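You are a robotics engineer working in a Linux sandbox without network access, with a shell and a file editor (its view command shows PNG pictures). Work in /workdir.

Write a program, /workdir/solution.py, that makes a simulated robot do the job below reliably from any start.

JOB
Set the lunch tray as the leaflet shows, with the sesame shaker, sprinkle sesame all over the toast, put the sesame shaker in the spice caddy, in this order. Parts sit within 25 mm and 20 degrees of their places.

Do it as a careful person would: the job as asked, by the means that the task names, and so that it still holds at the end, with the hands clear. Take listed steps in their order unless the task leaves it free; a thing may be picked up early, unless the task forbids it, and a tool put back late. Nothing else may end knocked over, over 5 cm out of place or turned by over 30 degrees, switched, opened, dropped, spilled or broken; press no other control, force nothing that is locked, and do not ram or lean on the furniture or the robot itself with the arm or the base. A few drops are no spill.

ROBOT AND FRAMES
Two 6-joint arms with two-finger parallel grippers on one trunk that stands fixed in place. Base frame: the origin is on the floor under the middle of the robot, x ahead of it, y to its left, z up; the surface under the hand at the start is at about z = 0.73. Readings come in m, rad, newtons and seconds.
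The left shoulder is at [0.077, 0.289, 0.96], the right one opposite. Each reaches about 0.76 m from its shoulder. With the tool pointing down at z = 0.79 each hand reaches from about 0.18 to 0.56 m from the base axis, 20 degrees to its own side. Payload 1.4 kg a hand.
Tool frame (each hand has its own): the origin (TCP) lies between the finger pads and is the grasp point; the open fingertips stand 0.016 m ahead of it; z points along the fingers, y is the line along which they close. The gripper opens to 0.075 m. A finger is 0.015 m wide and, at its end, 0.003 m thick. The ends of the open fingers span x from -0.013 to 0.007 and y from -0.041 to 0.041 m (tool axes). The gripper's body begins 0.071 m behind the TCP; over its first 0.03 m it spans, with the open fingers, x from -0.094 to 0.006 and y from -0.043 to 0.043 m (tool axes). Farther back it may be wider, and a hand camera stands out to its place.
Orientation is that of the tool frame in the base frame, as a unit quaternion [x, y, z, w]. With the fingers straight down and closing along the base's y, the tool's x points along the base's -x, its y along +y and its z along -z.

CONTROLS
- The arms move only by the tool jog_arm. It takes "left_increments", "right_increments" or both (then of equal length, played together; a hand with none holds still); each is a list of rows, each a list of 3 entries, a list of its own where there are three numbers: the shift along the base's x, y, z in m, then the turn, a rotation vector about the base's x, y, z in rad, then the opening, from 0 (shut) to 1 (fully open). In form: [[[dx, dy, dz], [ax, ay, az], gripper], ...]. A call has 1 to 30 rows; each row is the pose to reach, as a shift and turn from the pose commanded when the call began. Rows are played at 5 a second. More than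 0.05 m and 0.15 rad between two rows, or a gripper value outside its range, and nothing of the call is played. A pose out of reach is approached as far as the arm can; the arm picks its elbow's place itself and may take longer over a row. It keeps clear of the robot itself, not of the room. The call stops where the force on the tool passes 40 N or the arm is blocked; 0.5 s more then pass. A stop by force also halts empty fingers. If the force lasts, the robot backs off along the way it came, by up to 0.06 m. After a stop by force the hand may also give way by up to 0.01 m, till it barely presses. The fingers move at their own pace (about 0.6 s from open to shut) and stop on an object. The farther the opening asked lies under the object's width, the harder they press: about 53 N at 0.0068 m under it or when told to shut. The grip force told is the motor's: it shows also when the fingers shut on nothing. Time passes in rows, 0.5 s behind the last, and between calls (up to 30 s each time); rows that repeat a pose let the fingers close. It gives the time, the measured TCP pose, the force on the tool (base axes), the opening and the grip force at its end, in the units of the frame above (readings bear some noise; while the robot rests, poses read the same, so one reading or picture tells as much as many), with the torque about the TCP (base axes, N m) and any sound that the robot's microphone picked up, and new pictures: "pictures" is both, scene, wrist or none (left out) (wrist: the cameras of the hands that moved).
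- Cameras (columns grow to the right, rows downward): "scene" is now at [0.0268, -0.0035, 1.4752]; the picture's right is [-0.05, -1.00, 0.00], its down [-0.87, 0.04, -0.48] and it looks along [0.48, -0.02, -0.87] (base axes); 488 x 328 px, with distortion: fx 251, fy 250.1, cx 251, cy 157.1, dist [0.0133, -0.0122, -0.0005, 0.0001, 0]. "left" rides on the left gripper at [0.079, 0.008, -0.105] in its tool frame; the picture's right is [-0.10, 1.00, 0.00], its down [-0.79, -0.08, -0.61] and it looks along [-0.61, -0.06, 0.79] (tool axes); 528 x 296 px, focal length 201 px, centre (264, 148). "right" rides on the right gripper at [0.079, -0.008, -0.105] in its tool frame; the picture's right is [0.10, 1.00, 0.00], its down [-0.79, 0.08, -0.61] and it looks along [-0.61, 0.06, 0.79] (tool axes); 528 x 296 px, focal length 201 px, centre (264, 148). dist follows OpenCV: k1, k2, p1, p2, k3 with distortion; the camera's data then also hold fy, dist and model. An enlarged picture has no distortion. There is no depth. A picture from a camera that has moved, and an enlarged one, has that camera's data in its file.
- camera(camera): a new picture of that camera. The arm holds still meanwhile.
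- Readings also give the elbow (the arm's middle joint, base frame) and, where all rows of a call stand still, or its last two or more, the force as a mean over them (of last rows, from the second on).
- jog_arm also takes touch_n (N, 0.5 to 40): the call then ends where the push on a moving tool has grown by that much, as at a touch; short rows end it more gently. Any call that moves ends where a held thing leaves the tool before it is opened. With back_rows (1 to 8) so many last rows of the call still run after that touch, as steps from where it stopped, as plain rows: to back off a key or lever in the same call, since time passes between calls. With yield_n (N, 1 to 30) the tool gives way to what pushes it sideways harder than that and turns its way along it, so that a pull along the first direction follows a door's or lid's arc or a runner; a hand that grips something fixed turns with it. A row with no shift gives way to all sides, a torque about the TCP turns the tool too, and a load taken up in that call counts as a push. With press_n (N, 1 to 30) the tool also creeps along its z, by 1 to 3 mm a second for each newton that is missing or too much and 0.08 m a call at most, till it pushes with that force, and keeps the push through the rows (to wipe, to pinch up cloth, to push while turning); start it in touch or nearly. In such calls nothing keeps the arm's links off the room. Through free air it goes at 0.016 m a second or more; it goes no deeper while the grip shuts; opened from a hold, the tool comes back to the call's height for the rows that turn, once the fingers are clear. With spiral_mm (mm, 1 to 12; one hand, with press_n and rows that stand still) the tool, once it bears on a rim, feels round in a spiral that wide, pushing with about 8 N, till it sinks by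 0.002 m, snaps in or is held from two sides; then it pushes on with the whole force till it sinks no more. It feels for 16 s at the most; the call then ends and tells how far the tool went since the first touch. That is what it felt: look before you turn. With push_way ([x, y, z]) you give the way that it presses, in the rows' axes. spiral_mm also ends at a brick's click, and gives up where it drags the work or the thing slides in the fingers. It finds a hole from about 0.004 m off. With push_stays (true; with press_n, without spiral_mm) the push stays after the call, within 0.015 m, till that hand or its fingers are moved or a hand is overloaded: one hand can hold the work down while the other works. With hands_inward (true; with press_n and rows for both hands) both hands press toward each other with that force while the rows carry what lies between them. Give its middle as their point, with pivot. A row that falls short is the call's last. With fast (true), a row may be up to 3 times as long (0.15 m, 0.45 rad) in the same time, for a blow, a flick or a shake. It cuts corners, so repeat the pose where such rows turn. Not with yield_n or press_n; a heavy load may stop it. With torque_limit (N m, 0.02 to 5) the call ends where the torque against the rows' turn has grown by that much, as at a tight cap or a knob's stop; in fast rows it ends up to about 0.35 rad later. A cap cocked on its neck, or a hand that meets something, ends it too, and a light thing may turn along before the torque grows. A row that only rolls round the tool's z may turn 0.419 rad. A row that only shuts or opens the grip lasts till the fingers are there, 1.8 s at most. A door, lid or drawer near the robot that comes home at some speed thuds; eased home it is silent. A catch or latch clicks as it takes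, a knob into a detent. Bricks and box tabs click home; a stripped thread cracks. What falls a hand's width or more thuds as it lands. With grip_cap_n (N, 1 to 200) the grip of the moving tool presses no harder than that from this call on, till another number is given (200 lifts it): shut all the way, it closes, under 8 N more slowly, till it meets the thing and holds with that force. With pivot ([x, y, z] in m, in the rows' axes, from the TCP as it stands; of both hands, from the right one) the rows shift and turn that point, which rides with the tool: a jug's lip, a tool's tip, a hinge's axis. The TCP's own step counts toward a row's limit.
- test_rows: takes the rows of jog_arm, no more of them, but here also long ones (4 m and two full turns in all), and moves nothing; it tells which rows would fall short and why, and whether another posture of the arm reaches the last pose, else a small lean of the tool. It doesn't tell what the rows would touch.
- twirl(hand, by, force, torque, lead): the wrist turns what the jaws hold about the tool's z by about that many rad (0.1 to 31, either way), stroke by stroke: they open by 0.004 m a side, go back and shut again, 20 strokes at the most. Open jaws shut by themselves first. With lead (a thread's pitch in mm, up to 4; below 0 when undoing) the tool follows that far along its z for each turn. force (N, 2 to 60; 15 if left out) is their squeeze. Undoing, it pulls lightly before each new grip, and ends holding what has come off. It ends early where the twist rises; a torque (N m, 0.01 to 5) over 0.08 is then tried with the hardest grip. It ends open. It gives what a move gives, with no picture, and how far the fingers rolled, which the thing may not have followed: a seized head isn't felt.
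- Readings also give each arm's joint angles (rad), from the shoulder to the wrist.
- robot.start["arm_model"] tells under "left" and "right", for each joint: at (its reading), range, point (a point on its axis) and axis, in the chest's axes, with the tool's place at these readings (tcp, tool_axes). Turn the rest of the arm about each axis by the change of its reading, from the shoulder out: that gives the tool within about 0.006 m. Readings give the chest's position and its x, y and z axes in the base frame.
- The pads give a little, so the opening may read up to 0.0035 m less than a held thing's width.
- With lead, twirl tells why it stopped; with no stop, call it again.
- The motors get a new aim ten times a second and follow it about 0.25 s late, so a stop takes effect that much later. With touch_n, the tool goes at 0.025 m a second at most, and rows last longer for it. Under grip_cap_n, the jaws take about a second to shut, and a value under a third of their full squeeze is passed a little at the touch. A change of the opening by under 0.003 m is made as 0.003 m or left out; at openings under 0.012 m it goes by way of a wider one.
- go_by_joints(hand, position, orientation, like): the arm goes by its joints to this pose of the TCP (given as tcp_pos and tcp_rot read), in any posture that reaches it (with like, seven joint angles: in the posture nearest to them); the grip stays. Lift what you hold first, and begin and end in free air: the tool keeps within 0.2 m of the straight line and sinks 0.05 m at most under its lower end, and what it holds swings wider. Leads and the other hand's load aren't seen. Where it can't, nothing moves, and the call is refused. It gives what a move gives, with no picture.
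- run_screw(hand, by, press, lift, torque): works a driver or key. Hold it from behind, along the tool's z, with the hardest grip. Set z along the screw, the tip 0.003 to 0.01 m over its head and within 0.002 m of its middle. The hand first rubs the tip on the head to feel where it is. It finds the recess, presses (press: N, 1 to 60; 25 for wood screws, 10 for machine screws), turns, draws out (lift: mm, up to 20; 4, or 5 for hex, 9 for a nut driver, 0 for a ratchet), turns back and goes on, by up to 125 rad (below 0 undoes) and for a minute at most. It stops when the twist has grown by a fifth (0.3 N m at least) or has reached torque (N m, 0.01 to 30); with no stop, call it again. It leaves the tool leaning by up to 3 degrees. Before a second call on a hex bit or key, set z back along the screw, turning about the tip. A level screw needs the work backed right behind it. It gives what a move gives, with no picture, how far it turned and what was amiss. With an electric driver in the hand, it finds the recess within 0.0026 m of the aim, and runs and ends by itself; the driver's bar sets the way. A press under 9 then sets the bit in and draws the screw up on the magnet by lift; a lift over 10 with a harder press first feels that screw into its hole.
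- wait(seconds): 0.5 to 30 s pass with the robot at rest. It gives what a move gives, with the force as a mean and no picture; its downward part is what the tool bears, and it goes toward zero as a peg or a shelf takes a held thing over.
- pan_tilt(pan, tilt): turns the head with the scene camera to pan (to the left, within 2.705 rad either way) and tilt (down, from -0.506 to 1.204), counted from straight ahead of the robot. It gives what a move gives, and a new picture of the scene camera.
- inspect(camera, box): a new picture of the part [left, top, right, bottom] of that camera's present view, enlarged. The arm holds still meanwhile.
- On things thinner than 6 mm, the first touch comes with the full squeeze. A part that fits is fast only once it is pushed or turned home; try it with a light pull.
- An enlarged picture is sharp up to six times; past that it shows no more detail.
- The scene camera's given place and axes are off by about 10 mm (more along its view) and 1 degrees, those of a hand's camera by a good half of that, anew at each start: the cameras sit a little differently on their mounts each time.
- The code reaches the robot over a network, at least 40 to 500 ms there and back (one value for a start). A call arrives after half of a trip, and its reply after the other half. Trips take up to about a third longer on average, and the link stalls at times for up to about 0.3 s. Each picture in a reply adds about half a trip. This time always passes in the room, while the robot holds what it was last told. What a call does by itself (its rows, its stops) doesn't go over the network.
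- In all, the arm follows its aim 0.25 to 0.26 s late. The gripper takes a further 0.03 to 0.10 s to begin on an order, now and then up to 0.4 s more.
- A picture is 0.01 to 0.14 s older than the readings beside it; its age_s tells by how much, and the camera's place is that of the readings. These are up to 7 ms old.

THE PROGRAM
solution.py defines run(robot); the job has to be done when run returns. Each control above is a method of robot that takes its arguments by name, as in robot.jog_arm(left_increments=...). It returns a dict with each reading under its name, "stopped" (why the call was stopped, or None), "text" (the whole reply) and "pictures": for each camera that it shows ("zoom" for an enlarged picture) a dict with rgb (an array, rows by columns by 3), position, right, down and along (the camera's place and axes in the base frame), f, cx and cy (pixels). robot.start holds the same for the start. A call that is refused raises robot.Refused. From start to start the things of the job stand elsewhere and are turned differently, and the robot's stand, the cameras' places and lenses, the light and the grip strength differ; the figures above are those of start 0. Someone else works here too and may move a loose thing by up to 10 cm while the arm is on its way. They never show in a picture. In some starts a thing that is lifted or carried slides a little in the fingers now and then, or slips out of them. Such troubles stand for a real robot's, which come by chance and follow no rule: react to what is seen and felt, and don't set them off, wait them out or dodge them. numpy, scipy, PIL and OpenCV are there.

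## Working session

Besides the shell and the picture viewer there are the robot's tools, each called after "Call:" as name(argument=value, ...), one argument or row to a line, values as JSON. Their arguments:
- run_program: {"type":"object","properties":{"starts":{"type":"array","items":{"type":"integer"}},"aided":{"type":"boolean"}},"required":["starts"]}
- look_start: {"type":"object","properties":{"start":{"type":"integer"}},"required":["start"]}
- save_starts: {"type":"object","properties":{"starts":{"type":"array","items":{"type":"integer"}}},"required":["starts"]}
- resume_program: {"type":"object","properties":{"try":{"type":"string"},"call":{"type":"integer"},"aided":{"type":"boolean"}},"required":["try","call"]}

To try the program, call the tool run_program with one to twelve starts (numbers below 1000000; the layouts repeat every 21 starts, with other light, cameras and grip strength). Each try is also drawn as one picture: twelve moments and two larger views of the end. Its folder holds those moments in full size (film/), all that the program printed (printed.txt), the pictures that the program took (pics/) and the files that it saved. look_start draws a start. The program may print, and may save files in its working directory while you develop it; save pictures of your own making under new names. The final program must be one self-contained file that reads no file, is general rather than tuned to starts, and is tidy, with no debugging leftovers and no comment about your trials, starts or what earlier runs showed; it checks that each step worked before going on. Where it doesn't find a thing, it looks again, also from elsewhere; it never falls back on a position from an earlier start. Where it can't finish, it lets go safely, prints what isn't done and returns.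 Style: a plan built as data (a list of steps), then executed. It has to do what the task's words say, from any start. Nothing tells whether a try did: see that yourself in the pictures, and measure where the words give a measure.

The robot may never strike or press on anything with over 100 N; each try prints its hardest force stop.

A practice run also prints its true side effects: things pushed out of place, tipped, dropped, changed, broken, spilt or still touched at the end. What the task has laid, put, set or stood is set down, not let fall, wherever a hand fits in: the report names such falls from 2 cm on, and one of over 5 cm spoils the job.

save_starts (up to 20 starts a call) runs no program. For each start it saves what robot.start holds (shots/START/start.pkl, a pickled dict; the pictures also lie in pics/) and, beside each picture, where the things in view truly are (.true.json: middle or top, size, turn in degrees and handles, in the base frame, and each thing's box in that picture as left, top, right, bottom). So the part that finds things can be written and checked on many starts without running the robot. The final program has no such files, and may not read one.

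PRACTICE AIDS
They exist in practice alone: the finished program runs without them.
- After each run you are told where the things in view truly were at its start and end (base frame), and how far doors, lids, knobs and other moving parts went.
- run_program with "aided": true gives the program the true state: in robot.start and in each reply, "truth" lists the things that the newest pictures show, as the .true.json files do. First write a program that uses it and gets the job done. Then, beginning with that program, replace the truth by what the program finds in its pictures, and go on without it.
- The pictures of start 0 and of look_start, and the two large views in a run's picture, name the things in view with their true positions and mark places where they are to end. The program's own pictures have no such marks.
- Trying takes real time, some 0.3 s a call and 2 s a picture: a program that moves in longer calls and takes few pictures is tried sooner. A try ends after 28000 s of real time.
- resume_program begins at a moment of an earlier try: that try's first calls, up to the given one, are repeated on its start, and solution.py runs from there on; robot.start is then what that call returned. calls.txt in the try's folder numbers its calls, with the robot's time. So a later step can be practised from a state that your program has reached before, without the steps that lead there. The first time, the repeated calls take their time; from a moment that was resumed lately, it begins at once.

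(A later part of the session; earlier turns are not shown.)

```bash
cd /workdir; cat src/f_plan.py
```

```text
# ---------------------------------------------------------------- keeping clear

SAFE_HEIGHT = TABLE + 0.15
PAD_X = -0.001


def finger_points(width):
    levels = [0.016, 0.006, -0.004, -0.017, -0.03, -0.043, -0.056, -0.075]
    x0, x1, thick = (np.interp(np.negative(levels), -FINGER[:, 0], column) for column in FINGER.T[1:])
    return np.array([[x, side * (width / 2 + t), z] for z, a, b, t in zip(levels, x0, x1, thick)
                     for x in np.linspace(a, b, int((b - a) / 0.018) + 2) for side in (-1, 1)])


def hand_balls(arm, q):
    """Centres and radii of balls round the gripper's body, its camera, the wrist and the forearm."""
    tools, joints, axes = arm.links(q)
    body = grid([-0.078, -0.055, -0.031, -0.008], [-0.028, 0.0, 0.028], [-0.088])
    stalk = [[0.025, 0, -0.112], [0.05, 0, -0.112], [0.087, 0.008 * SIDE[arm.hand], -0.115], [-0.044, 0, -0.125]]
    motor = SIDE[arm.hand] * axes[:, 4]
    links = np.stack([joints[:, 4], joints[:, 4] + 0.04 * motor, joints[:, 4] + 0.07 * motor, joints[:, 3],
                      0.7 * joints[:, 3] + 0.3 * joints[:, 2]], 1)
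    radii = np.r_[[0.023] * len(body), 0.018, 0.018, 0.027, 0.042, 0.046, 0.044, 0.042, 0.056, 0.05]
    return np.concatenate([apply(tools, np.vstack([body, stalk])), links], 1), radii


def thing_points(name):
    """Points round the foot and the top of a thing, in its own frame."""
    if name in HULLS:
        return HULLS[name]
    rings = [oblong(s.half_x, s.half_y, s.corner, z, s.x) for s in SOLIDS[name] for z in (0.0, s.top)]
    return np.unique(np.vstack(rings).round(4), axis=0)


def offsets(points, poses, near):
    """For each solid: which of the points are near it, how far they are beside it, and how far above it."""
    for name, pose in poses.items():
        local = (points - pose[:3, 3]).astype(np.float32) @ pose[:3, :3].astype(np.float32)
        for s in SOLIDS[name]:
            x, y, above = abs(local[:, 0] - s.x) - s.half_x, abs(local[:, 1] - s.y) - s.half_y, local[:, 2] - s.top
            which = np.flatnonzero((x < near) & (y < near) & (above < near))
            x, y = x[which] + s.corner, y[which] + s.corner
            beside = np.hypot(np.maximum(x, 0), np.maximum(y, 0)) + np.minimum(np.maximum(x, y), 0) - s.corner
            yield which, abs(beside + s.wall / 2) - s.wall / 2 if s.wall else beside, above[which]


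def clearance(points, poses, radii=0.0, most=0.03):
    """The least distance between each set of balls (sets x balls x 3) and the table or any thing."""
    flat = points.reshape(-1, 3)
    distance = flat[:, 2] - TABLE
    for which, beside, above in offsets(flat, poses, most + np.max(radii)):
        distance[which] = np.minimum(distance[which], np.maximum(beside, above))
    return np.minimum((distance.reshape(points.shape[:-1]) - radii).min(-1), most)


def rise_needed(points, poses, radii=0.0, margin=0.012):
    """How far each set of balls has to rise to pass over everything with a margin."""
    flat, room = points.reshape(-1, 3), np.broadcast_to(radii, points.shape[:-1]).ravel() + margin
    rise = TABLE + room - flat[:, 2]
    for which, beside, above in offsets(flat, poses, room.max() + 0.05):
        rise[which] = np.maximum(rise[which], np.where(beside < room[which], room[which] - above, -1.0))
    return rise.reshape(points.shape[:-1]).max(-1)


def hand_clearance(arm, q, width, poses, touching=None):
    """The hand's clearance at these joint angles; only its fingers may come to the thing that it is touching."""
    others = {name: pose for name, pose in poses.items() if name != touching}
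    points = finger_points(width)
    fingers = apply(arm.tool_at(q), points) + np.outer(0.006 * ramp(points[:, 2], -0.03, 0.0), UP)
    centres, radii = hand_balls(arm, q)
    return np.minimum(clearance(fingers, others), clearance(centres, poses, radii))


def lift_needed(arm, name, grip, things, poses, margin=0.012, guess=0.04):
    """How far each pose of a held thing has to rise, at a guess by that much, till it and the hand are clear."""
    carried = np.vstack([thing_points(name), apply(grip, finger_points(HOLDS[name].width))])
    centres, radii = hand_balls(arm, arm.joints(shifted(things, guess * UP) @ grip)[0])
    return np.maximum(rise_needed(apply(things, carried), poses, margin=margin),
                      rise_needed(centres - guess * UP, poses, radii, margin - 0.002))


# ---------------------------------------------------------------- routes

def way_back(tools):
    """The shift that draws each hand back and raises it by 1."""
    way = UP - 2 * tools[..., :3, 2] * (tools[..., 2:3, 2] < -0.3)
    return way / way[..., 2:]


def raised(arm, q, height=SAFE_HEIGHT, inward=0.0):
    """Joint angles with the hand drawn back till all of it is over that height, as far as the joints allow."""
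    tool = arm.tool_at(q)
    centres, radii = hand_balls(arm, q[None])
    rise = max(height - min(tool[2, 3] - 0.02, (centres[0, :, 2] - radii).min()), 0.0)
    out = unit((tool[:3, 3] - shoulder(arm.hand)) * [1, 1, 0])
    q = arm.joints(shifted(tool, rise * way_back(tool) - inward * out))[0]
    return np.clip(q, JOINT_LOW + [0.1, 0.1, 0.5, 0.1, 0.1, 0.1], JOINT_HIGH - 0.1)


def route(arm, goal, poses, width):
    """Stops that take the empty hand up, across and down to the goal's joint angles without touching anything."""
    best = (np.inf, None)
    for extra, pull_first, pull_last in product((0.0, 0.05), (0.0, 0.08, 0.2), (0.0, 0.08, 0.2)):
        first = [raised(arm, arm.q, SAFE_HEIGHT + extra * (k > 0), pull_first * (k > 0)) for k in range(2)]
        last = [raised(arm, goal, SAFE_HEIGHT + extra * (k < 1), pull_last * (k < 1)) for k in range(2)]
        stops = [arm.q, *first, *last, goal]
        room = hand_clearance(arm, joint_line(*stops[1:-1]), width, poses).min()
        cost = abs(np.diff(stops, axis=0)).max(1).sum() - 200 * room
        if room > 0.004 and cost < best[0]:
            best = (cost, stops)
        if room >= 0.03:
            break
    if best[1] is None:
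        raise Trouble("no clear way for the hand")
    return best[1]


def carry_route(arm, name, grip, start, goal, poses):
    """Joint angles that carry an upright thing from over start to over goal as low as the things between allow.

    Returns the cost, the joint angles and the heights over start and goal; None where there is no such way.
    """
    t = np.linspace(0, 1, 41)
    chord = goal[:3, 3] - start[:3, 3]
    side = np.cross(UP, chord) / (np.linalg.norm(chord[:2]) + 1e-6)
    spin = wrap(yaw_of(goal) - yaw_of(start))
    ways = [(0.0, 0.0)] + [(size * sign, size * sign * skew) for size in (0.05, 0.1, 0.17) for sign in (-1, 1)
                           for skew in (0.0, -0.6, 0.6)]
    best = None
    for angle, (bow, skew) in product((spin, spin - 2 * np.pi * np.sign(spin)), ways):
        bulge = bow * np.sin(np.pi * t) + skew * np.sin(2 * np.pi * t)
        things = frame(start[:3, 3] + np.outer(t, chord) + np.outer(bulge, side), about(2, yaw_of(start) + t * angle))
        things[:, 2, 3] = TABLE
        if arm.joints(shifted(things, 0.04 * UP) @ grip)[1].min() < -0.1:
            continue
        rise = lift_needed(arm, name, grip, things, poses)
        rise[[0, -1]] = np.maximum(rise[[0, -1]], np.array([start[2, 3], goal[2, 3]]) - TABLE + 0.012)
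        length = np.linalg.norm(np.diff(things[:, :3, 3], axis=0), axis=1).sum() + 0.1 * abs(angle)
        rise = np.max(rise - 0.5 * np.maximum(abs(t[:, None] - t) * length - 0.02, 0), 1)
        q, room = arm.joints(shifted(things, np.outer(rise, UP)) @ grip)
        cost = 0.25 * length + 3 * rise.max() + 3 * rise.mean() + max(0.15 - room.min(), 0)
        if room.min() > SPARE / 2 and abs(np.diff(q, axis=0)).max() < 0.4 and (best is None or cost < best[0]):
            best = (cost, q, TABLE + rise[[0, -1]])
    return best


def swing_route(arm, name, grip, start, goal, poses):
    """Joint angles that tip a held thing from one posture to another, clear of all else; None if there are none."""
    things = arm.tool_at(np.linspace(start, goal, 25)) @ inverse(grip)
    rise = np.maximum(lift_needed(arm, name, grip, things, poses, 0.016, 0.0), 0)
    rise = np.max(rise - 0.008 * np.maximum(abs(np.arange(25)[:, None] - np.arange(25)) - 1, 0), 1)
    q, room = arm.joints(shifted(things, np.outer(rise, UP)) @ grip)
    tilts = tilt_of(things)
    return joint_line(start, *q, goal) if room.min() > 0 and tilts.max() < tilts[[0, -1]].max() + 0.05 else None


# ---------------------------------------------------------------- grips

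ASKEW = 0.2  # a held thing that is tilted by more has to be righted before it is carried
TILTS = np.radians([0, 12, -12, 24, -24, 33, -33, 41, -41, 47, -47, 52, -52, 56, -56])


def grips_for(name):
    """Tool poses in the thing's frame, and what each costs for not being square to it."""
    hold, grips, costs = HOLDS[name], [], []
    for point, lean, tilt, flip in product(hold.points, hold.leans, TILTS, (0.0, np.pi)):
        square = about(0, lean - hold.flare)
        rotation = square @ about(1, tilt) @ about(2, flip) @ DOWN
        lowest = max(((square.T @ rotation) @ [x, 0, FINGER[0, 0]])[2] for x in FINGER[0, 1:3])
        centre = ((square.T @ rotation) @ [PAD_X, 0, FINGER[0, 0]])[2]
        reach = hold.depth + (centre - lowest) * (hold.depth < 0.005)
        tip = point + reach * (square @ -UP if hold.flare or hold.depth < 0.005 else rotation[:, 2])
        grips.append(frame(tip - rotation @ [PAD_X, 0, FINGER[0, 0]], rotation))
        costs.append(0.5 * tilt ** 2 + 2 * abs(lean) + 10 * np.linalg.norm(np.subtract(point, hold.points[0])))
    return np.array(grips), np.array(costs)


def spins_of(name):
    return frame(rotation=about(2, np.arange(HOLDS[name].spins) * 2 * np.pi / HOLDS[name].spins))


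def standoff(name, thing, tools):
    """The tool poses drawn back from a grip till the fingertips are clear over the thing."""
    rise = thing[2, 3] + SOLIDS[name][0].top + 0.035 - tools[..., 2, 3]
    way = np.cross(tools[..., :3, 1], np.cross(UP, tools[..., :3, 1])) if HOLDS[name].width < 0.015 else way_back(tools)
    return shifted(tools, way * (rise / way[..., 2])[..., None])


def release_width(name):
    return min(max(HOLDS[name].width + 0.009, 0.013), HOLDS[name].opening)


def release_pose(name, thing, grips):
    """The tool poses that hold a thing at its place, or as little over it as keeps the fingertips off the floor."""
    lowest = apply(grips, finger_points(release_width(name)))[..., 2].min(-1)
    return shifted(thing @ grips, np.maximum(-lowest, 0)[..., None] * UP)


def grip_costs(arm, name, thing, tools, width, poses, spare=SPARE):
    """What it costs to come down to each tool pose at a thing, by the room to joint limits and to other things."""
    shape, tools = tools.shape[:-2], tools.reshape(-1, 4, 4)
    (q, room), (q_over, room_over) = arm.joints(tools), arm.joints(standoff(name, thing, tools))
    room = np.minimum(room, room_over)
    costs, able = np.full(len(tools), np.inf), np.flatnonzero(room > spare)
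    if len(able):
        poses = dict(poses, **{name: thing})
        free = np.minimum(*[hand_clearance(arm, joints[able], width, poses, name) for joints in (q, q_over)])
        costs[able] = np.where(free > 0.1 * spare - 0.003, 3 * ramp(free, 0.014, 0.0) ** 2 + 2 * ramp(room[able], 0.3, 0.0) ** 2, np.inf)
    return costs.reshape(shape)


def cocked(name, rotation):
    """The turn of a thing about its grip point that shutting fingers give it when they come askew by that much."""
    point = frame(HOLDS[name].points[0])
    return point @ frame(rotation=turn(rotation)) @ inverse(point)


def righted(arm, name, grip, pose, poses):
    """An upright pose near that of a held thing, clear of all else, with the way there; None if there is none."""
    start, level = arm.joints(pose @ grip)[0], upright(pose)
    level[2, 3] = TABLE
    offsets = grid(*[np.linspace(-0.16, 0.16, 9)] * 2, [0.0])
    things = (shifted(level, offsets)[:, None] @ frame(rotation=about(2, np.linspace(-1.2, 1.2, 7)))).reshape(-1, 4, 4)
    things = shifted(things, np.outer(lift_needed(arm, name, grip, things, poses), UP))
    q, room = arm.joints(things @ grip)
    costs = abs(q - start).max(1) + 10 * things[:, 2, 3] + np.where(room > 2 * SPARE, ramp(room, 0.3, 0.0), np.inf)
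    for k in np.argsort(costs)[:min(np.isfinite(costs).sum(), 8)]:
        way = swing_route(arm, name, grip, start, q[k], poses)
        if way is not None:
            return things[k], way
    return None


class Choice(NamedTuple):
    """How to take a thing: the tool's pose in its frame, and how the thing turns as the fingers shut."""
    cost: float
    arm: Arm
    grip: np.ndarray
    cock: np.ndarray


def choose_grip(arms, name, start, goal, poses, further=None):
    """The cheapest way to both take the thing at start and set it at goal; None if there is none.

    further(arm, grip) is what a grip costs for the work between the two.
    """
    grips, costs = grips_for(name)
    spins, options = spins_of(name), []
    standing = {other: pose for other, pose in poses.items() if other != name}
    others = without(poses, name)
    yaws = np.arange(len(spins)) * 2 * np.pi / len(spins)
    turning = 0.15 * abs(wrap(yaw_of(goal) - yaw_of(start) + yaws - yaws[:, None]))
    for arm, askew in product(arms, HOLDS[name].askew):
        cock = spins @ cocked(name, askew) @ inverse(spins)
        take = grip_costs(arm, name, start, start @ (cock @ spins)[:, None] @ grips, HOLDS[name].opening, standing)
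        leave = grip_costs(arm, name, goal, release_pose(name, goal, spins[:, None] @ grips), release_width(name), others)
        total = take[:, None] + leave + turning[..., None] + costs + 20 * np.linalg.norm(askew)
        for g in np.flatnonzero(np.isfinite(total).any((0, 1))) if further else []:
            total[..., g] += further(arm, grips[g])
        for k in np.argsort(total, None)[np.arange(16) ** 2 % total.size]:
            i, j, g = np.unravel_index(k, total.shape)
            if np.isfinite(total[i, j, g]):
                options.append((Choice(total[i, j, g], arm, spins[i] @ grips[g], cock[i]), goal @ spins[j] @ inverse(spins[i])))
    for choice, end in sorted(options, key=lambda option: option[0].cost):
        lifted = (start @ choice.cock,)
        if tilt_of(start @ choice.cock) > ASKEW:
            lifted = righted(choice.arm, name, choice.grip, start @ choice.cock, others)
        way = lifted and carry_route(choice.arm, name, choice.grip, upright(lifted[0]), end, others)
        if way:
            return choice._replace(cost=choice.cost + way[0])
    return None


def free_spots(name, poses):
    """Points of the table and the tray where a thing can stand well clear of all else."""
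    spots = grid(np.arange(0.24, 0.62, 0.02), np.arange(-0.56, 0.50, 0.02), [TABLE])
    spots[:, 2] = [floor_under(spot, poses) for spot in spots]
    radius = np.linalg.norm(thing_points(name)[:, :2], axis=1).max() + 0.016
    foot = lathe(*[(r, 0.003) for r in np.linspace(0, radius, 8)])[::3]
    return spots[clearance(spots[:, None] + foot, without(poses, name)) > 0.002]


def floor_under(point, poses):
    """The height of what a thing with its middle at that point stands on."""
    for name in ("caddy", "tray"):
        floor = SOLIDS[name][0]
        if name in poses and np.all(abs(apply(inverse(poses[name]), point)[:2]) < floor[:2]):
            return TABLE + floor.top
    return TABLE


def spread_out(spots, count, spacing=0.05):
    """The first spots of a list that keep some distance from each other."""
    chosen = []
    for spot in spots:
        if len(chosen) < count and all(np.linalg.norm(spot - other) > spacing for other in chosen):
            chosen.append(spot)
    return chosen


def choose_relay(arms, name, goal, poses, further=None):
    """A free pose that one grip can bring the thing to, and another from there to its goal; None if there is none."""
    start, options = poses[name], []
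    spots = free_spots(name, poses)
    spots = spots[np.argsort(np.linalg.norm(spots[:, :2] - (goal[:2, 3] + [0.36, -0.1]) / 2, axis=1))]
    yaws = yaw_of(start) + np.array([0.0, 0.5, -0.5] if SHAPES[name].period else [0.0])
    for spot, yaw in product(spread_out(spots, 40), yaws):
        pose = frame(spot, about(2, yaw))
        first = choose_grip(arms, name, start, pose, poses)
        second = first and choose_grip(arms, name, pose, goal, dict(without(poses, name), **{name: pose}), further)
        if second:
            options.append((first[0] + second[0], pose))
        if len(options) == 5:
            break
    return min(options, key=lambda option: option[0])[1] if options else None


def sight_cost(arm, grip):
    """What a grip on the straw costs for the view that the hand's camera has of its tip."""
    camera = grip @ arm.mount
    tip = inverse(camera)[:3, 3]
    return (np.linalg.norm(camera[:2, 3]) / camera[2, 3]) ** 2 if -0.68 < tip[1] / tip[2] < -0.2 else np.inf


# ---------------------------------------------------------------- tipping the shaker

DRY_TIP, LEAST_TIP, MOST_TIP = np.radians([106, 120, 138])
MOUTH = np.array([0.0, 0.0, 0.086])
SHAKE = frame([0.0, 0.0, -0.045])
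LEAD = np.array([0.015, 0.0, 0.0])
INWARD = 0.8  # seeds bounce, so the aim lies nearer to the toast's middle than the spot does
TOAST_SPOTS = np.array([(0.035 * x, 0.032 * y, 0.02) for x, y in (
    (-1, -1), (1, -1), (1, 1), (-1, 1), (-1, 0), (0, -1), (1, 0), (0, 1), (0, 0))])


def tipped(toast, spots, tips, heading, spin):
    """The shaker's poses that strew seeds on each of the toast's spots, tipped by each of the tips.

    It tips toward heading and is turned by spin about its own axis; for columns of these there are rows of poses.
    """
    rotations = about(2, heading) @ about(1, tips) @ about(2, spin)
    mouths = apply(toast, spots * [INWARD, INWARD, 1]) - about(2, heading) @ LEAD
    return frame(mouths - rotations @ MOUTH, rotations)


def cleared(arm, grip, shakers, poses):
    """The shaker's poses raised till it and the hand are clear of everything, at both ends of a shake."""
    flat, others = shakers.reshape(-1, 4, 4), without(poses, "shaker")
    rise = np.maximum(*[lift_needed(arm, "shaker", grip, flat @ stroke, others, margin, 0.07)
                        for stroke, margin in ((frame(), 0.018), (SHAKE, 0.012))])
    return shifted(flat, np.outer(rise, UP)).reshape(shakers.shape)


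def choose_pour(arm, grip, poses):
    """The cheapest way to tip the shaker over the toast: its cost, and its heading and spin."""
    ways = np.array(list(product(np.arange(36) * np.pi / 18, repeat=2)))
    spots = np.tile(TOAST_SPOTS[:4], (2, 1))
    shakers = tipped(poses["toast"], spots, np.repeat([MOST_TIP, DRY_TIP], 4), ways[:, :1], ways[:, 1:])
    q, room = arm.joints(shifted(shakers, 0.07 * UP) @ grip)
    able = (room.min(1) > 0) & (np.ptp(q, axis=1).max(1) < 1.3)
    if not able.any():
        return np.inf, None
    shakers = cleared(arm, grip, shakers[able], poses)
    room = arm.joints(np.hstack([shakers, shakers[:, :4] @ SHAKE]) @ grip)[1].min(1)
    fall = apply(shakers[:, :4], [MOUTH])[..., 0, 2] - apply(poses["toast"], spots[:4])[:, 2]
    costs = np.where((room > SPARE) & (fall.max(1) < 0.13), 40 * fall.mean(1) + 2 * ramp(room, 0.3, 0.0) ** 2, np.inf)
    return costs.min(), ways[able][np.argmin(costs)]
```

```bash
cd /workdir; cat src/h_job.py
```

```text
# ---------------------------------------------------------------- handling things

def grasp(world, name, choice):
    """Comes down on a thing, looking on the way, and grips it."""
    arm, opening = choice.arm, HOLDS[name].opening

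    def tool():
        return world.poses[name] @ choice.cock @ choice.grip

    def over():
        return standoff(name, world.poses[name], tool())

    stops = route(arm, arm.joints(over())[0], world.poses, opening)
    arm.opening = opening
    arm.follow(joint_line(*stops[:-1]))
    world.look(arm, name)
    arm.reach(over(), 0.03, 0.003)
    world.look(arm, name)
    arm.reach(over(), within=0.002)
    arm.reach(tool())
    close_on(arm, name)


def take(world, name, choice):
    """Grips a thing, lifts it clear and brings it upright."""
    grasp(world, name, choice)
    arm, start, others = choice.arm, world.poses[name] @ choice.cock, without(world.poses, name)
    arm.held, arm.grip = name, inverse(start) @ arm.tool
    world.taken.add(name)
    rise = rise_needed(apply(start, thing_points(name))[None], others)[0]
    hover(world, arm, lambda: shifted(start, max(rise, 0.012) * UP))
    if tilt_of(start) > ASKEW:
        level = righted(arm, name, arm.grip, world.poses[name], others)
        if level:
            arm.follow(level[1], 0.02)
            hover(world, arm, lambda: level[0])


def close_on(arm, name):
    """Grips a thing. The fingers land up to a millimetre off their aim, so a frail one is felt for, ever narrower."""
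    hold = HOLDS[name]
    for opening in hold.width + np.linspace(0.0006, -0.0004, 40) if hold.frail else [0.0]:
        if hold.frail:
            arm.fingers(opening + 0.0035)
        arm.fingers(opening, hold.force)
        if arm.feels(name, 0.6) and not (hold.frail and arm.width > hold.width - 0.00025):
            return
    arm.fingers(hold.opening)
    raise Trouble(f"the fingers didn't close on the {name}")


def hover(world, arm, goal, anchor=None):
    """Brings the held thing to a pose nearby, and corrects that till the camera sees it there and level."""
    points = thing_points(arm.held)
    for _ in range(4):
        arm.reach(goal() @ arm.grip, 0.008, 0.002)
        world.look(arm, anchor)
        if abs(apply(world.poses[arm.held], points) - apply(goal(), points)).max() < 0.004:
            return


def carry(world, arm, goal):
    """Brings the held thing over a goal; returns the turn about its axis that suits there, or None if none does."""
    name, start = arm.held, upright(arm.tool @ inverse(arm.grip))
    others, spins = without(world.poses, name), spins_of(name)
    costs = grip_costs(arm, name, goal, release_pose(name, goal, spins @ arm.grip), release_width(name), others, 0.0)
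    costs += [0.15 * abs(wrap(yaw_of(goal @ spin) - yaw_of(start))) for spin in spins]
    for k in np.argsort(costs)[:np.isfinite(costs).sum()]:
        if travel(world, arm, goal @ spins[k]):
            return spins[k]
    return None


def travel(world, arm, goal):
    """Carries the held thing upright to just over a pose, if there is a way."""
    start = shifted(upright(arm.tool @ inverse(arm.grip)), -0.012 * UP)
    way = carry_route(arm, arm.held, arm.grip, start, goal, without(world.poses, arm.held))
    if way:
        arm.follow(joint_line(arm.q, way[1][0]), 0.01)
        arm.follow(way[1], HOLDS[arm.held].speed)
        world.put(arm.held, arm.tool @ inverse(arm.grip))
    return bool(way)


def set_down(world, arm, goal, anchor=None):
    """Lowers the held thing from over its goal, looking on the way, and lets it go."""
    name = arm.held
    world.look(arm, anchor)
    height = world.poses[name][2, 3] - goal()[2, 3]
    for stop in (height, 0.02) if height > 0.04 else (height,):
        hover(world, arm, lambda: shifted(goal(), max(stop, 0.012) * UP), anchor)
    tool = release_pose(name, goal(), arm.grip)
    arm.reach(shifted(tool, 0.004 * UP), 0.008)
    arm.follow(joint_line(arm.q, arm.joints(shifted(tool, -0.0015 * UP))[0]), 0.004)
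    let_go(world, arm, name, goal())


def let_go(world, arm, name, pose):
    arm.held = None
    arm.fingers(max(arm.width + 0.011, 0.013))
    world.put(name, pose)
    arm.follow(joint_line(arm.q, arm.joints(standoff(name, pose, arm.tool))[0]), 0.012)


def hold_aside(world, arm):
    """Brings the held thing over a free spot on the arm's own side, and returns its pose on that spot."""
    spots = free_spots(arm.held, world.poses)
    spots = spots[np.argsort(np.linalg.norm(spots[:, :2] - [0.3, 0.45 * SIDE[arm.hand]], axis=1))]
    for spot, turned in product(spread_out(spots, 40), (0.0, -0.6, 0.6)):
        pose = frame(spot, about(2, yaw_of(arm.tool @ inverse(arm.grip)) + turned))
        spin = carry(world, arm, pose)
        if spin is not None:
            return pose @ spin
    raise Trouble(f"no free spot for the {arm.held}")


def set_aside(world, arm):
    pose = hold_aside(world, arm)
    set_down(world, arm, lambda: pose)


def fetch(world, name, goal, further=None):
    """The arm that holds a thing with a grip that suits its goal; a thing that has none is moved to where it has."""
    for _ in range(5):
        for arm in world.arms:
            if arm.held == name:
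                return arm
        world.require(name)
        choice, relay = choose_grip(world.arms, name, world.poses[name], goal(), world.poses, further), None
        if choice is None and name != "straw":
            relay = choose_relay(world.arms, name, goal(), world.poses, further)
            choice = relay is not None and choose_grip(world.arms, name, world.poses[name], relay, world.poses)
        if not choice:
            break
        arm = choice.arm
        if not arm.calibrated:
            world.calibrate(arm)
            world.park(arm)
            continue
        take(world, name, choice)
        if relay is not None:
            spin = carry(world, arm, relay)
            if spin is None:
                raise Trouble(f"no way to carry the {name}")
            set_down(world, arm, lambda: relay @ spin)
            world.survey()
    raise Trouble(f"no grip for the {name}")


def bring(world, step, further=None):
    """Holds a step's thing over its place; returns the arm and that place's pose as a function."""
    def goal():
        return world.poses[step.anchor] @ frame(step.place)

    for _ in range(2):
        arm = fetch(world, step.thing, goal, further)
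        spin = carry(world, arm, goal())
        if spin is not None:
            return arm, lambda: goal() @ spin
        if step.thing != "straw":
            set_aside(world, arm)
            world.survey()
    raise Trouble(f"no way to carry the {step.thing}")


def set_thing(world, step):
    arm, goal = bring(world, step)
    set_down(world, arm, goal, step.anchor)


def stands(world, step):
    """Whether the latest pictures show a thing at its place."""
    if world.missing & {step.thing, step.anchor} or any(arm.held == step.thing for arm in world.arms):
        return False
    off = inverse(world.poses[step.anchor] @ frame(step.place)) @ world.poses[step.thing]
    period = SHAPES[step.thing].period
    return np.linalg.norm(off[:2, 3]) < 0.017 and (not period or abs(wrap(yaw_of(off), period)) < np.radians(13))


# ---------------------------------------------------------------- room at the tray's near edge

NEAREST_PLACE = 0.225


def lack_of_room(world, step):
    """How much farther from the robot a place on the tray has to lie for a hand to fit in there."""
    return NEAREST_PLACE - apply(inverse(world.poses["robot"]) @ world.poses["tray"], step.place)[0]


def has_room(world, step):
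    return "tray" in world.poses and lack_of_room(world, step) < 0.02


def slide_tray(world, step):
    """Pinches the tray's rim and drags it a little away from the robot."""
    tray, shift = world.poses["tray"], np.array([min(lack_of_room(world, step), 0.04), 0.0, 0.0])
    grips, costs = grips_for("tray")
    choices = [Choice(cost, arm, spin @ grip, frame()) for arm, spin in product(world.arms, spins_of("tray"))
               for grip, cost in zip(grips, costs + grip_costs(
                   arm, "tray", tray, tray @ spin @ grips, HOLDS["tray"].opening, without(world.poses, "tray")))]
    choice = min(choices, key=lambda choice: choice.cost + 2 * (not choice.arm.calibrated))
    if not np.isfinite(choice.cost):
        raise Trouble("no grip for the tray")
    if not choice.arm.calibrated:
        world.calibrate(choice.arm)
    grasp(world, "tray", choice)
    try:
        choice.arm.reach(shifted(choice.arm.tool, shift), 0.005, 0.006)
    finally:
        let_go(world, choice.arm, "tray", shifted(world.poses["tray"], shift))


# ---------------------------------------------------------------- the straw

PECK_DEPTH, PECK_GAIN, PECK_RISE, TEST_DEPTH = 0.004, 0.0006, 0.012, 0.012


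def straw_end(world, arm):
    """Where an enlarged picture shows the straw to end on the milk's top, from the hole: toward the camera, across.

    Also returns those two directions, and the line of sight scaled to sink by 1.
    """
    view = world.hand_view(arm, arm.box_round(apply(world.poses["milk"], [0, 0, MILK_TOP]), 130))
    spreads = {"milk": looseness(0.003, 0.003, 0.003, 0.02)}
    poses, seen, _ = fit(view, {"milk": world.poses["milk"]}, spreads, reaches=(24, 16, 10, 6, 4, 3))
    hole = apply(poses["milk"], [0, 0, MILK_TOP])
    sight = hole - view.pose[:3, 3]
    toward = unit(-sight * [1, 1, 0])
    axes = np.array([toward, np.cross(UP, toward)])
    straw = cv2.morphologyEx(np.uint8(view.layer("rosy") > 0.5), cv2.MORPH_OPEN, np.ones((5, 5)))
    points = (view.on_level(np.argwhere(straw)[:, ::-1], hole[2]) - hole) @ axes.T
    points = points[np.linalg.norm(points, axis=1) < 0.024]
    if seen["milk"][0] < 0.3 or not len(points):
        raise Trouble("the straw and its hole aren't both seen")
    farthest = points[:, 0].max()
    return np.array([farthest, points[points[:, 0] > farthest - 0.004, 1].mean()]), axes, sight / -sight[2]


def enter_hole(world, arm):
    """Pecks at the milk's top, aiming anew from where the tip came down, till the straw is in the hole.

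    A tip that only seems to be in slides up in the fingers when it is pushed, and then leaves the hole with the
    hand's first step back. Returns how far the straw has slid in such tests.
    """
    tip = (arm.tool @ inverse(arm.grip))[:3, 3]
    end, axes, sight = straw_end(world, arm)
    shift = ([STRAW_RADIUS, 0] - end) @ axes + sight * (tip[2] - world.poses["milk"][2, 3] - MILK_TOP) - PECK_DEPTH * UP
    slid = 0.0
    while slid < 0.045:
        arm.creep(tip, (shift[2] + PECK_RISE) * UP, shift + PECK_RISE * UP, shift)
        end, axes, _ = straw_end(world, arm)
        shift, slid = 0.7 * ([STRAW_RADIUS, 0] - end) @ axes - PECK_GAIN * UP, slid + PECK_GAIN
        if np.all(abs(end - [0.0031, 0]) < [0.001, 0.0013]):
            back = 0.008 * UP + 0.005 * np.sign(end[1]) * axes[1]
            arm.creep(tip, -TEST_DEPTH * UP)
            arm.creep(tip, back[2] * UP, back)
            if np.all(abs(straw_end(world, arm)[0] - [0.0025, 0]) < 0.0022):
                return slid
            shift, slid = shift - back, slid + TEST_DEPTH
    raise Trouble("the straw doesn't find the hole")


def stick_in(world, step):
    """Brings the straw over its hole and into it, and slides it to the bottom."""
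    arm, goal = bring(world, step, sight_cost)
    if world.look(arm, step.anchor)["straw"][0] < 0.3:
        arm.held = None
        raise Trouble("the straw isn't in the fingers")
    hover(world, arm, lambda: shifted(goal(), (MILK_TOP - SEAT + 0.012) * UP), step.anchor)
    slid = enter_hole(world, arm)
    tool = goal() @ arm.grip
    room = apply(tool, finger_points(arm.width))[:, 2].min() - (world.poses["milk"][2, 3] + MILK_TOP + 0.008)
    arm.follow(joint_line(arm.q, arm.joints(shifted(tool, -min(slid, room) * UP))[0]), 0.006)
    let_go(world, arm, "straw", goal())


# ---------------------------------------------------------------- the sesame

ENOUGH_SEEDS = 16


def dose(world, arm, way, spots, tips):
    """Tips the shaker over the toast, shakes it once over each spot at that spot's tip, and sets it upright again."""
    shakers = tipped(world.poses["toast"], TOAST_SPOTS[[spots[0], *spots]], [DRY_TIP, *tips], *way)
    shakers = cleared(arm, arm.grip, shakers, world.poses)
    level = righted(arm, "shaker", arm.grip, shakers[0], without(world.poses, "shaker"))
    if not (level and travel(world, arm, shifted(level[0], -0.012 * UP))):
        raise Trouble("no way to carry the shaker to the toast")
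    world.look(arm, "plate")
    arm.follow(level[1][::-1], 0.03)
    try:
        for shaker in shakers[1:]:
            back, forth = arm.joints(np.array([shaker @ SHAKE, shaker]) @ arm.grip)[0]
            arm.follow(joint_line(arm.q, forth), 0.015)
            arm.play([back, forth], fast=True)
    finally:
        if arm.held:
            arm.follow(joint_line(arm.q, *level[1]), 0.03)


def sprinkle(world, step):
    """Doses the toast's barest spots, and tips the shaker ever farther as it empties or while nothing comes out."""
    def stowed():
        return world.poses["shaker"] if "caddy" in world.missing else world.poses["caddy"] @ frame(CADDY_FLOOR * UP)

    arm = fetch(world, "shaker", stowed, lambda arm, grip: choose_pour(arm, grip, world.poses)[0])
    cost, way = choose_pour(arm, arm.grip, world.poses)
    if not np.isfinite(cost):
        set_aside(world, arm)
        raise Trouble("the shaker can't be tipped over the toast with this grip")
    hold_aside(world, arm)
    counts, idle, rate = world.seed_counts(), 0, 1.3
    while counts.min() < ENOUGH_SEEDS and idle < 3:
        spots = np.argsort(counts, kind="stable")[:min(np.sum(counts < ENOUGH_SEEDS), 4)]
        tips = np.minimum(world.tip + np.radians(rate) * np.arange(len(spots) + 1), MOST_TIP)
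        dose(world, arm, way, np.sort(spots), tips[:-1])
        world.tip = tips[-1]
        hold_aside(world, arm)
        before, counts = counts, world.seed_counts()
        gain = np.sum(counts - before) / len(spots)
        idle += tips[0] == MOST_TIP and gain < 8
        rate = np.interp(gain, [25, 60], [1.3, 0.5])
    world.sprinkled = counts.min() >= ENOUGH_SEEDS / 3


def is_sprinkled(world, step):
    return world.sprinkled


# ---------------------------------------------------------------- the job

class Step(NamedTuple):
    """What is done with a thing, how the result is checked, and its place in the frame of an anchor."""
    act: Callable
    is_done: Callable
    thing: str
    anchor: str
    place: tuple = (0.0, 0.0, 0.0)


# The tray's x points to the leaflet's right, its y to the leaflet's top.
PLAN = [
    Step(set_thing, stands, "plate", "tray", (-0.072, -0.031, TRAY_FLOOR)),
    Step(set_thing, stands, "bowl", "tray", (0.106, -0.025, TRAY_FLOOR)),
    Step(set_thing, stands, "salad", "tray", (0.025, 0.082, TRAY_FLOOR)),
    Step(set_thing, stands, "milk", "tray", (0.135, 0.089, TRAY_FLOOR)),
    Step(stick_in, stands, "straw", "milk", (0.0, 0.0, SEAT)),
    Step(set_thing, stands, "mandarin", "tray", (-0.134, 0.097, TRAY_FLOOR)),
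    Step(set_thing, stands, "jelly", "tray", (-0.062, 0.099, TRAY_FLOOR)),
    Step(slide_tray, has_room, "tray", "robot", (0.086, -0.107, TRAY_FLOOR)),
    Step(set_thing, stands, "spoon", "tray", (0.086, -0.107, TRAY_FLOOR)),
    Step(sprinkle, is_sprinkled, "shaker", "toast"),
    Step(set_thing, stands, "shaker", "caddy", (0.0, 0.0, CADDY_FLOOR)),
]
TRIES = 6


def work(world, step):
    for arm in world.arms:
        if arm.held not in (None, step.thing):
            set_aside(world, arm)
            world.survey()
    world.require(step.anchor)
    if not any(arm.held for arm in world.arms):
        world.require(step.thing)
    if not step.is_done(world, step):
        step.act(world, step)


def attempt(action, *arguments):
    """Runs an action and tells whether it went through."""
    try:
        action(*arguments)
    except Trouble as trouble:
        print(f"Trouble: {trouble}")
        return False
    return True


def run(robot):
    """Does the first step whose result isn't seen, and looks again, till all are done or out of tries."""
    world, tries = World(robot), dict.fromkeys(PLAN, TRIES)
    while True:
        attempt(world.survey)
        left = [step for step in PLAN if not step.is_done(world, step)]
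        step = next((step for step in left if tries[step]), None)
        if step is None:
            break
        tries[step] -= 1
        if not attempt(work, world, step):
            for arm in world.arms:
                if arm.held:
                    attempt(hold_aside, world, arm)
            if not any(arm.held for arm in world.arms):
                world.missing.add(step.thing)
    for arm in world.arms:
        if not arm.held or attempt(set_aside, world, arm):
            attempt(world.park, arm)
    for step in left:
        print(f"Not done: {step.act.__name__} {step.thing}, {step.anchor}")
```

```bash
cd /workdir; cat /tmp/pour.py; cat tools/lay.py; cat tools/build.sh; cat dev/log.py; cat tools/sum.sh; cat dev/t_resume.py
```

```text
exec(open('/workdir/tools/lay.py').read())
for i in map(int,sys.argv[1:]):
    P,arms=setup(i,1.0,i); P=laid(P); 
    if i==5:
        for k in ['tray','toast']+[x.thing for x in PLAN[:7]+PLAN[8:9]]: P[k]=shifted(P[k],[0.04,0,0])
    c=choose_grip(arms,'shaker',P['shaker'],P['caddy']@frame(CADDY_FLOOR*UP),P,lambda a,g: choose_pour(a,g,P)[0])
    if not c: print(i,'NONE'); continue
    cost,way=choose_pour(c.arm,c.grip,P)
    sh=cleared(c.arm,c.grip,tipped(P['toast'],TOAST_SPOTS[:4],[np.radians(128)]*4,*way),P)
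    q,room=c.arm.joints(np.vstack([sh,sh@SHAKE])@c.grip)
    print(i,c.arm.hand,'%.1f tilt %.0f'%(c.cost,180-np.degrees(tilt_of(c.grip))),'way',np.degrees(way),'mouth',((apply(sh,[MOUTH])[:,0,2]-0.754)*1000).round(),'room %.2f'%room.min(),'q6',q[:,5].round(2)[[0,2]],flush=True)
exec(open('/workdir/tools/dv.py').read())
import json
class R: pass
def layout(i):
    T={}
    for k in (i,105+i,126+i):
      for f in glob.glob(f'/workdir/shots/{k}/pics/*.true.json'):
        j=json.load(open(f)); j=j if isinstance(j,list) else j.get('things',j)
        for t in j: T[t['name']]=t
    if i<10: T.update(pickle.load(open(f'/workdir/runs/007_start{i}/survey.pkl','rb'))['T'])
    return T
def setup(i,noise=0.0,seed=0):
    T=layout(i); P=true_poses(T); r=R(); r.start=pickle.load(open(f'/workdir/shots/{i}/start.pkl','rb'))
    arms=[Arm(r,h) for h in SIDE]; rng=np.random.default_rng(seed)
    for a in arms: a.errors=noise*rng.normal(size=24)*np.r_[[0.0057]*3,[0.009]*3,ERROR_SPREAD[6:18],np.zeros(6)]
    y=yaw_of(P['tray']); y=y if abs(wrap(y+np.radians(125)))<np.pi/2 else y+np.pi
    P['tray']=frame(P['tray'][:3,3],about(2,y)); P['robot']=frame([0,0,TABLE])
    P['toast']=P['plate']@frame(rotation=about(2,np.pi/2))
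    P['rest']=P['spoon']; P['holder']=P['straw']
    if 'caddy' not in P: P['caddy']=frame([0.55,0.40,TABLE],about(2,-np.pi/2))
    if 'shaker' not in P: P['shaker']=shifted(P['caddy'],[0,-0.12,0])
    P['caddy'][2,3]=TABLE
    t=T.get('school lunch leaflet')
    P['leaflet']=frame([t['centre'][0]-0.095,t['centre'][1],TABLE],about(2,np.radians(t['yaw']))) if t else pickle.load(open('/workdir/dev/leaflets.pkl','rb'))[i]
    return P,arms
def laid(P):
    P=dict(P)
    for s in PLAN[:7]+PLAN[8:9]: P[s.thing]=P[s.anchor]@frame(s.place)
    P['toast']=P['plate']@frame(rotation=about(2,0.4))
    return P
#!/bin/bash
# usage: build.sh [extra dev file ...]  -> solution.py
cd /workdir; cat src/*.py "$@" > solution.py; python3 -m py_compile solution.py && wc -l solution.py

# ---- dev logging (not part of the final program)
import pickle,sys,traceback,time
NAMES={'tray':'lunch tray','plate':'toast plate','bowl':'goulash bowl','salad':'sprout salad dish','milk':'small milk pack','mandarin':'mandarin','jelly':'grape jelly cup','spoon':'school spoon','straw':'drinking straw','shaker':'sesame shaker','caddy':'caddy','toast':'honey toast'}
np.set_printoptions(precision=1,suppress=True,linewidth=200)
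LOG=open('log.txt','w'); STATE={'n':0,'truth':{},'pic':0,'clock':0}
def log(*a): print('[%d]'%STATE['n'],*a,file=LOG,flush=True)
def _tr(r):
    for t in r.get('truth',None) or []:
        old=STATE['truth'].get(t['name']); STATE['truth'][t['name']]=t
        if old and t['name']!='honey toast' and NAMES.get(STATE.get('last'))!=t['name']:
            a,b=(np.array(x.get('centre',x.get('top'))) for x in (old,t))
            if np.linalg.norm(a-b)>0.005: log('  MOVED',t['name'],a*1000,'->',b*1000,'tilt',t.get('tilt'),'yaw',old.get('yaw'),t.get('yaw'))
class Spy:
    def __init__(s,robot):
        s.r=robot; s.start=robot.start; s.Refused=robot.Refused; _tr(robot.start)
        if not all(h in s.start.get('pictures',{}) for h in SIDE):
            rs={h:robot.camera(camera=h) for h in SIDE}; s.start={**s.start,**rs['left'],'pictures':{h:rs[h]['pictures'][h] for h in SIDE}}
    def __getattr__(s,k):
        f=getattr(s.r,k)
        def g(**kw):
            r=f(**kw); STATE['n']+=1; STATE['reply']=r; _tr(r)
            for h in SIDE:
                if h+'_force' in r: STATE[h]=np.array(r[h+'_force'])
            extra=[l for l in r.get('text','').split('\n') if not l.startswith(('left_','right_','clock','chest','head','left joints','right joints'))]
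            if k not in('inspect','camera','pan_tilt','test_rows') and (extra or r.get('stopped')): log('  !',k,r.get('stopped'),' | '.join(extra)[:300])
            return r
        return g
def truth_of(n):
    t=STATE['truth'].get(NAMES.get(n))
    return '' if not t else 'TRUE %s z0 %s tilt %s yaw %s'%(t.get('centre',t.get('top')),t.get('foot_top_z',[0])[0],t.get('tilt'),t.get('yaw'))
def overlay(view,poses,tag):
    im=np.clip(view.rgb,0,255).astype(np.uint8); im[view.blocked>0]=im[view.blocked>0]//4*3
    for name,col,pts,nrm in visible_edges(view,poses,list(poses)):
        for u in view.project(pts): cv2.circle(im,tuple(np.round(u*16).astype(int)),12,(0,255,255),-1,cv2.LINE_AA,4)
    cv2.putText(im,'%d %s'%(STATE['n'],tag),(4,28),0,0.45,(255,0,255),1,cv2.LINE_AA)
    cv2.imwrite('v%03d.jpg'%STATE['n'],im[...,::-1],[1,88])
def wrap_after(owner,name,after,before=None):
    f=getattr(owner,name) if not isinstance(owner,dict) else owner[name]
    def g(*a,**k):
        if before: before(*a,**k)
        out=f(*a,**k)
        if after: after(out,*a,**k)
        return out
    if isinstance(owner,dict): owner[name]=g
    else: setattr(owner,name,g)
G=globals()
def _ti(self,*a): Exception.__init__(self,*a); log('TROUBLE',*a)
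Trouble.__init__=_ti
def _hv(out,w,arm,box=None): STATE['view']=out; STATE['before']=arm.tool; STATE['fits']=[]
wrap_after(World,'hand_view',_hv)
def _fit(out,*a,**k): STATE.setdefault('fits',[]).append(out)
wrap_after(G,'fit',_fit)
_look0=World.look
def _look(w,arm,target=None):
    try: return _look0(w,arm,target)
    finally:
        d=gap(STATE['before'],arm.tool)*1000; n=arm.held or target; s=''; seen={}
        for f in STATE['fits']: seen.update(f[1])
        if n in w.poses: s='%s pos %s tilt %.1f %s'%(n,w.poses[n][:3,3]*1000,np.degrees(tilt_of(w.poses[n])),truth_of(n))
        log('look',arm.hand[0],target,'d',d.round().astype(int),' '.join('%s %.2f/%d'%(k[:3],*v) for k,v in seen.items() if v[1]),'|',s)
        overlay(STATE['view'],w.shaped(),str(n))
World.look=_look
def _se(out,w,arm):
    m=STATE['fits'][-1][0]['milk']; st=arm.tool@inverse(arm.grip); v=STATE['view']
    cv2.imwrite('e%03d.png'%STATE['n'],cv2.getRectSubPix(np.clip(v.rgb,0,255).astype(np.uint8),(140,140),tuple(v.project(apply(m,[0,0,MILK_TOP]))))[...,::-1])
    t=STATE['truth'].get(NAMES['straw'])
    log('end',out[0]*1000,'read z %.1f seen z %.1f'%((st-w.poses['milk'])[2,3]*1000-72,(st-m)[2,3]*1000-72),'F',STATE[arm.hand],t and 'true z %.0f tilt %s'%(t['foot_top_z'][0]*1000-806,t['tilt']))
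wrap_after(G,'straw_end',_se)
wrap_after(G,'enter_hole',lambda out,*a: log('ENTER',out))
wrap_after(G,'sticks_out',lambda out,*a: log('sticks_out',out))
def _scan(out,w,view,names,camera=None):
    pickle.dump(dict(jpg=cv2.imencode('.jpg',np.clip(view.rgb,0,255).astype(np.uint8),[1,97])[1],blocked=np.packbits(view.blocked>0),pose=view.pose,f=view.f,centre=view.centre,poses=dict(w.poses),truth=dict(STATE['truth']),missing=set(w.missing)),open('s%03d.pkl'%STATE['n'],'wb'))
    log('scan missing',w.missing or '',' '.join('%s%.2f'%(k[:3],v) for k,v in STATE.pop('sc',{}).items())); overlay(view,{k:v for k,v in w.poses.items() if k in SHAPES},'scan')
wrap_after(World,'scan',_scan)
def _det(out,view,name,*a,**k): STATE.setdefault('sc',{})[name]=out[0]
wrap_after(G,'detect',_det)
def _reach(out,arm,tool,*a,**k):
    e=gap(arm.tool,tool)*1000
    if np.linalg.norm(e[:3])>2.5 or abs(STATE[arm.hand]).max()>7: log('  reach err',e,'F',STATE[arm.hand])
wrap_after(Arm,'reach',_reach)
def _fing(out,arm,opening,force=200):
  if not 0.005<opening<0.011 or arm.squeeze>0.3: log('  fingers %.3f'%opening,'width %.4f'%arm.width,'grip',STATE['reply'][arm.hand+'_grip_force'],'F',STATE[arm.hand])
wrap_after(Arm,'fingers',_fing)
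def _mount(out,view,tool,width): log('mount',None if out is None else gap(inverse(tool)@view.given,out)*1000)
wrap_after(G,'fit_mount',_mount)
def _take(w,name,c): STATE['last']=None; log('TAKE',name,c.arm.hand,'tilt %.0f'%(180-np.degrees(tilt_of(c.grip))),'at',c.grip[:3,3]*1000,'cock',rotvec(c.cock[:3,:3]).round(2).tolist(),'cost %.1f'%c.cost,'cpu %.0f'%time.process_time())
wrap_after(G,'grasp',None,_take)
def _hov(w,arm,*a,**k): STATE['last']=arm.held
wrap_after(G,'hover',None,_hov)
wrap_after(G,'choose_relay',lambda out,*a,**k: log('RELAY',None if out is None else out[:3,3]*1000))
wrap_after(G,'carry_route',lambda out,*a,**k: STATE.__setitem__('way',out))
wrap_after(G,'travel',lambda out,w,arm,g: out and log('  travel heights',(STATE['way'][2]-TABLE)*1000,'cost %.2f'%STATE['way'][0]))
def _specks(out,plan):
    im=np.clip(plan,0,255).astype(np.uint8); raw=im.copy()
    for u in out: im[u[1],u[0]]=(0,255,255)
    cv2.imwrite('t%03d.png'%STATE['n'],np.hstack([raw,im])[...,::-1]); STATE['specks']=out
wrap_after(G,'specks',_specks)
def _bare(out,w):
    t=w.poses['toast']; s=STATE['specks']*0.0006+t[:2,3]-0.1; s=s[np.linalg.norm(s-w.poses['plate'][:2,3],axis=1)<0.083]
    on=(abs((s-t[:2,3])@t[:2,:2])<[0.058,0.052]).all(1); old=STATE.get('seeds'); STATE['seeds']=s; txt=''
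    log('seeds',out,'n',len(s),'on',on.sum(),txt)
wrap_after(World,'seed_counts',_bare)
def _cl(out,*a): STATE['cl']=out
wrap_after(G,'cleared',_cl)
def _dose(out,w,arm,way,spots,tips):
    log('  dose spots',spots,'tips',np.degrees(tips),'way',np.degrees(way),'mouth',((apply(STATE['cl'][1:],[MOUTH])[:,0,2]-w.poses['toast'][2,3]-0.02)*1000).round())
wrap_after(G,'dose',_dose)
_run0=run
def run(robot):
    try: _run0(Spy(robot))
    except Exception: print(traceback.format_exc()[-600:])
    log('END cpu %.0f'%time.process_time())
    T=STATE['truth']
    if 'lunch tray' in T:
        t=T['lunch tray']; y=np.radians(t['yaw']); y=np.radians(-125)+wrap(y+np.radians(125),np.pi); tr=frame(t['centre'],about(2,y))
        log('FINAL',' '.join('%s%s'%(s.thing[:3],((apply(inverse(tr),T[NAMES[s.thing]]['centre'])-s.place)[:2]*1000).round().astype(int)) for s in PLAN if s.anchor=='tray' and NAMES[s.thing] in T))
#!/bin/bash
# summary of runs: tools/sum.sh 040
for d in /workdir/runs/$1_start*; do echo "== ${d##*/}"; grep -E "TROUBLE|RELAY|MOVED|FINAL|END|scan missing \{|  ! |ENTER" $d/log.txt | cut -c1-170 | awk '{k=$2 $3 $4 $5 $6 $7; if (c[k]++<2) print}' | head -${2:-14}; grep seeds $d/log.txt | tail -1 | cut -c1-90; echo "doses $(grep -c dose $d/log.txt) $(grep dose $d/log.txt | tail -1 | cut -c1-80)"; done
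_wi=World.__init__
def _winit(self,robot):
    _wi(self,robot); self.taken={'straw','spoon'}
World.__init__=_winit
```

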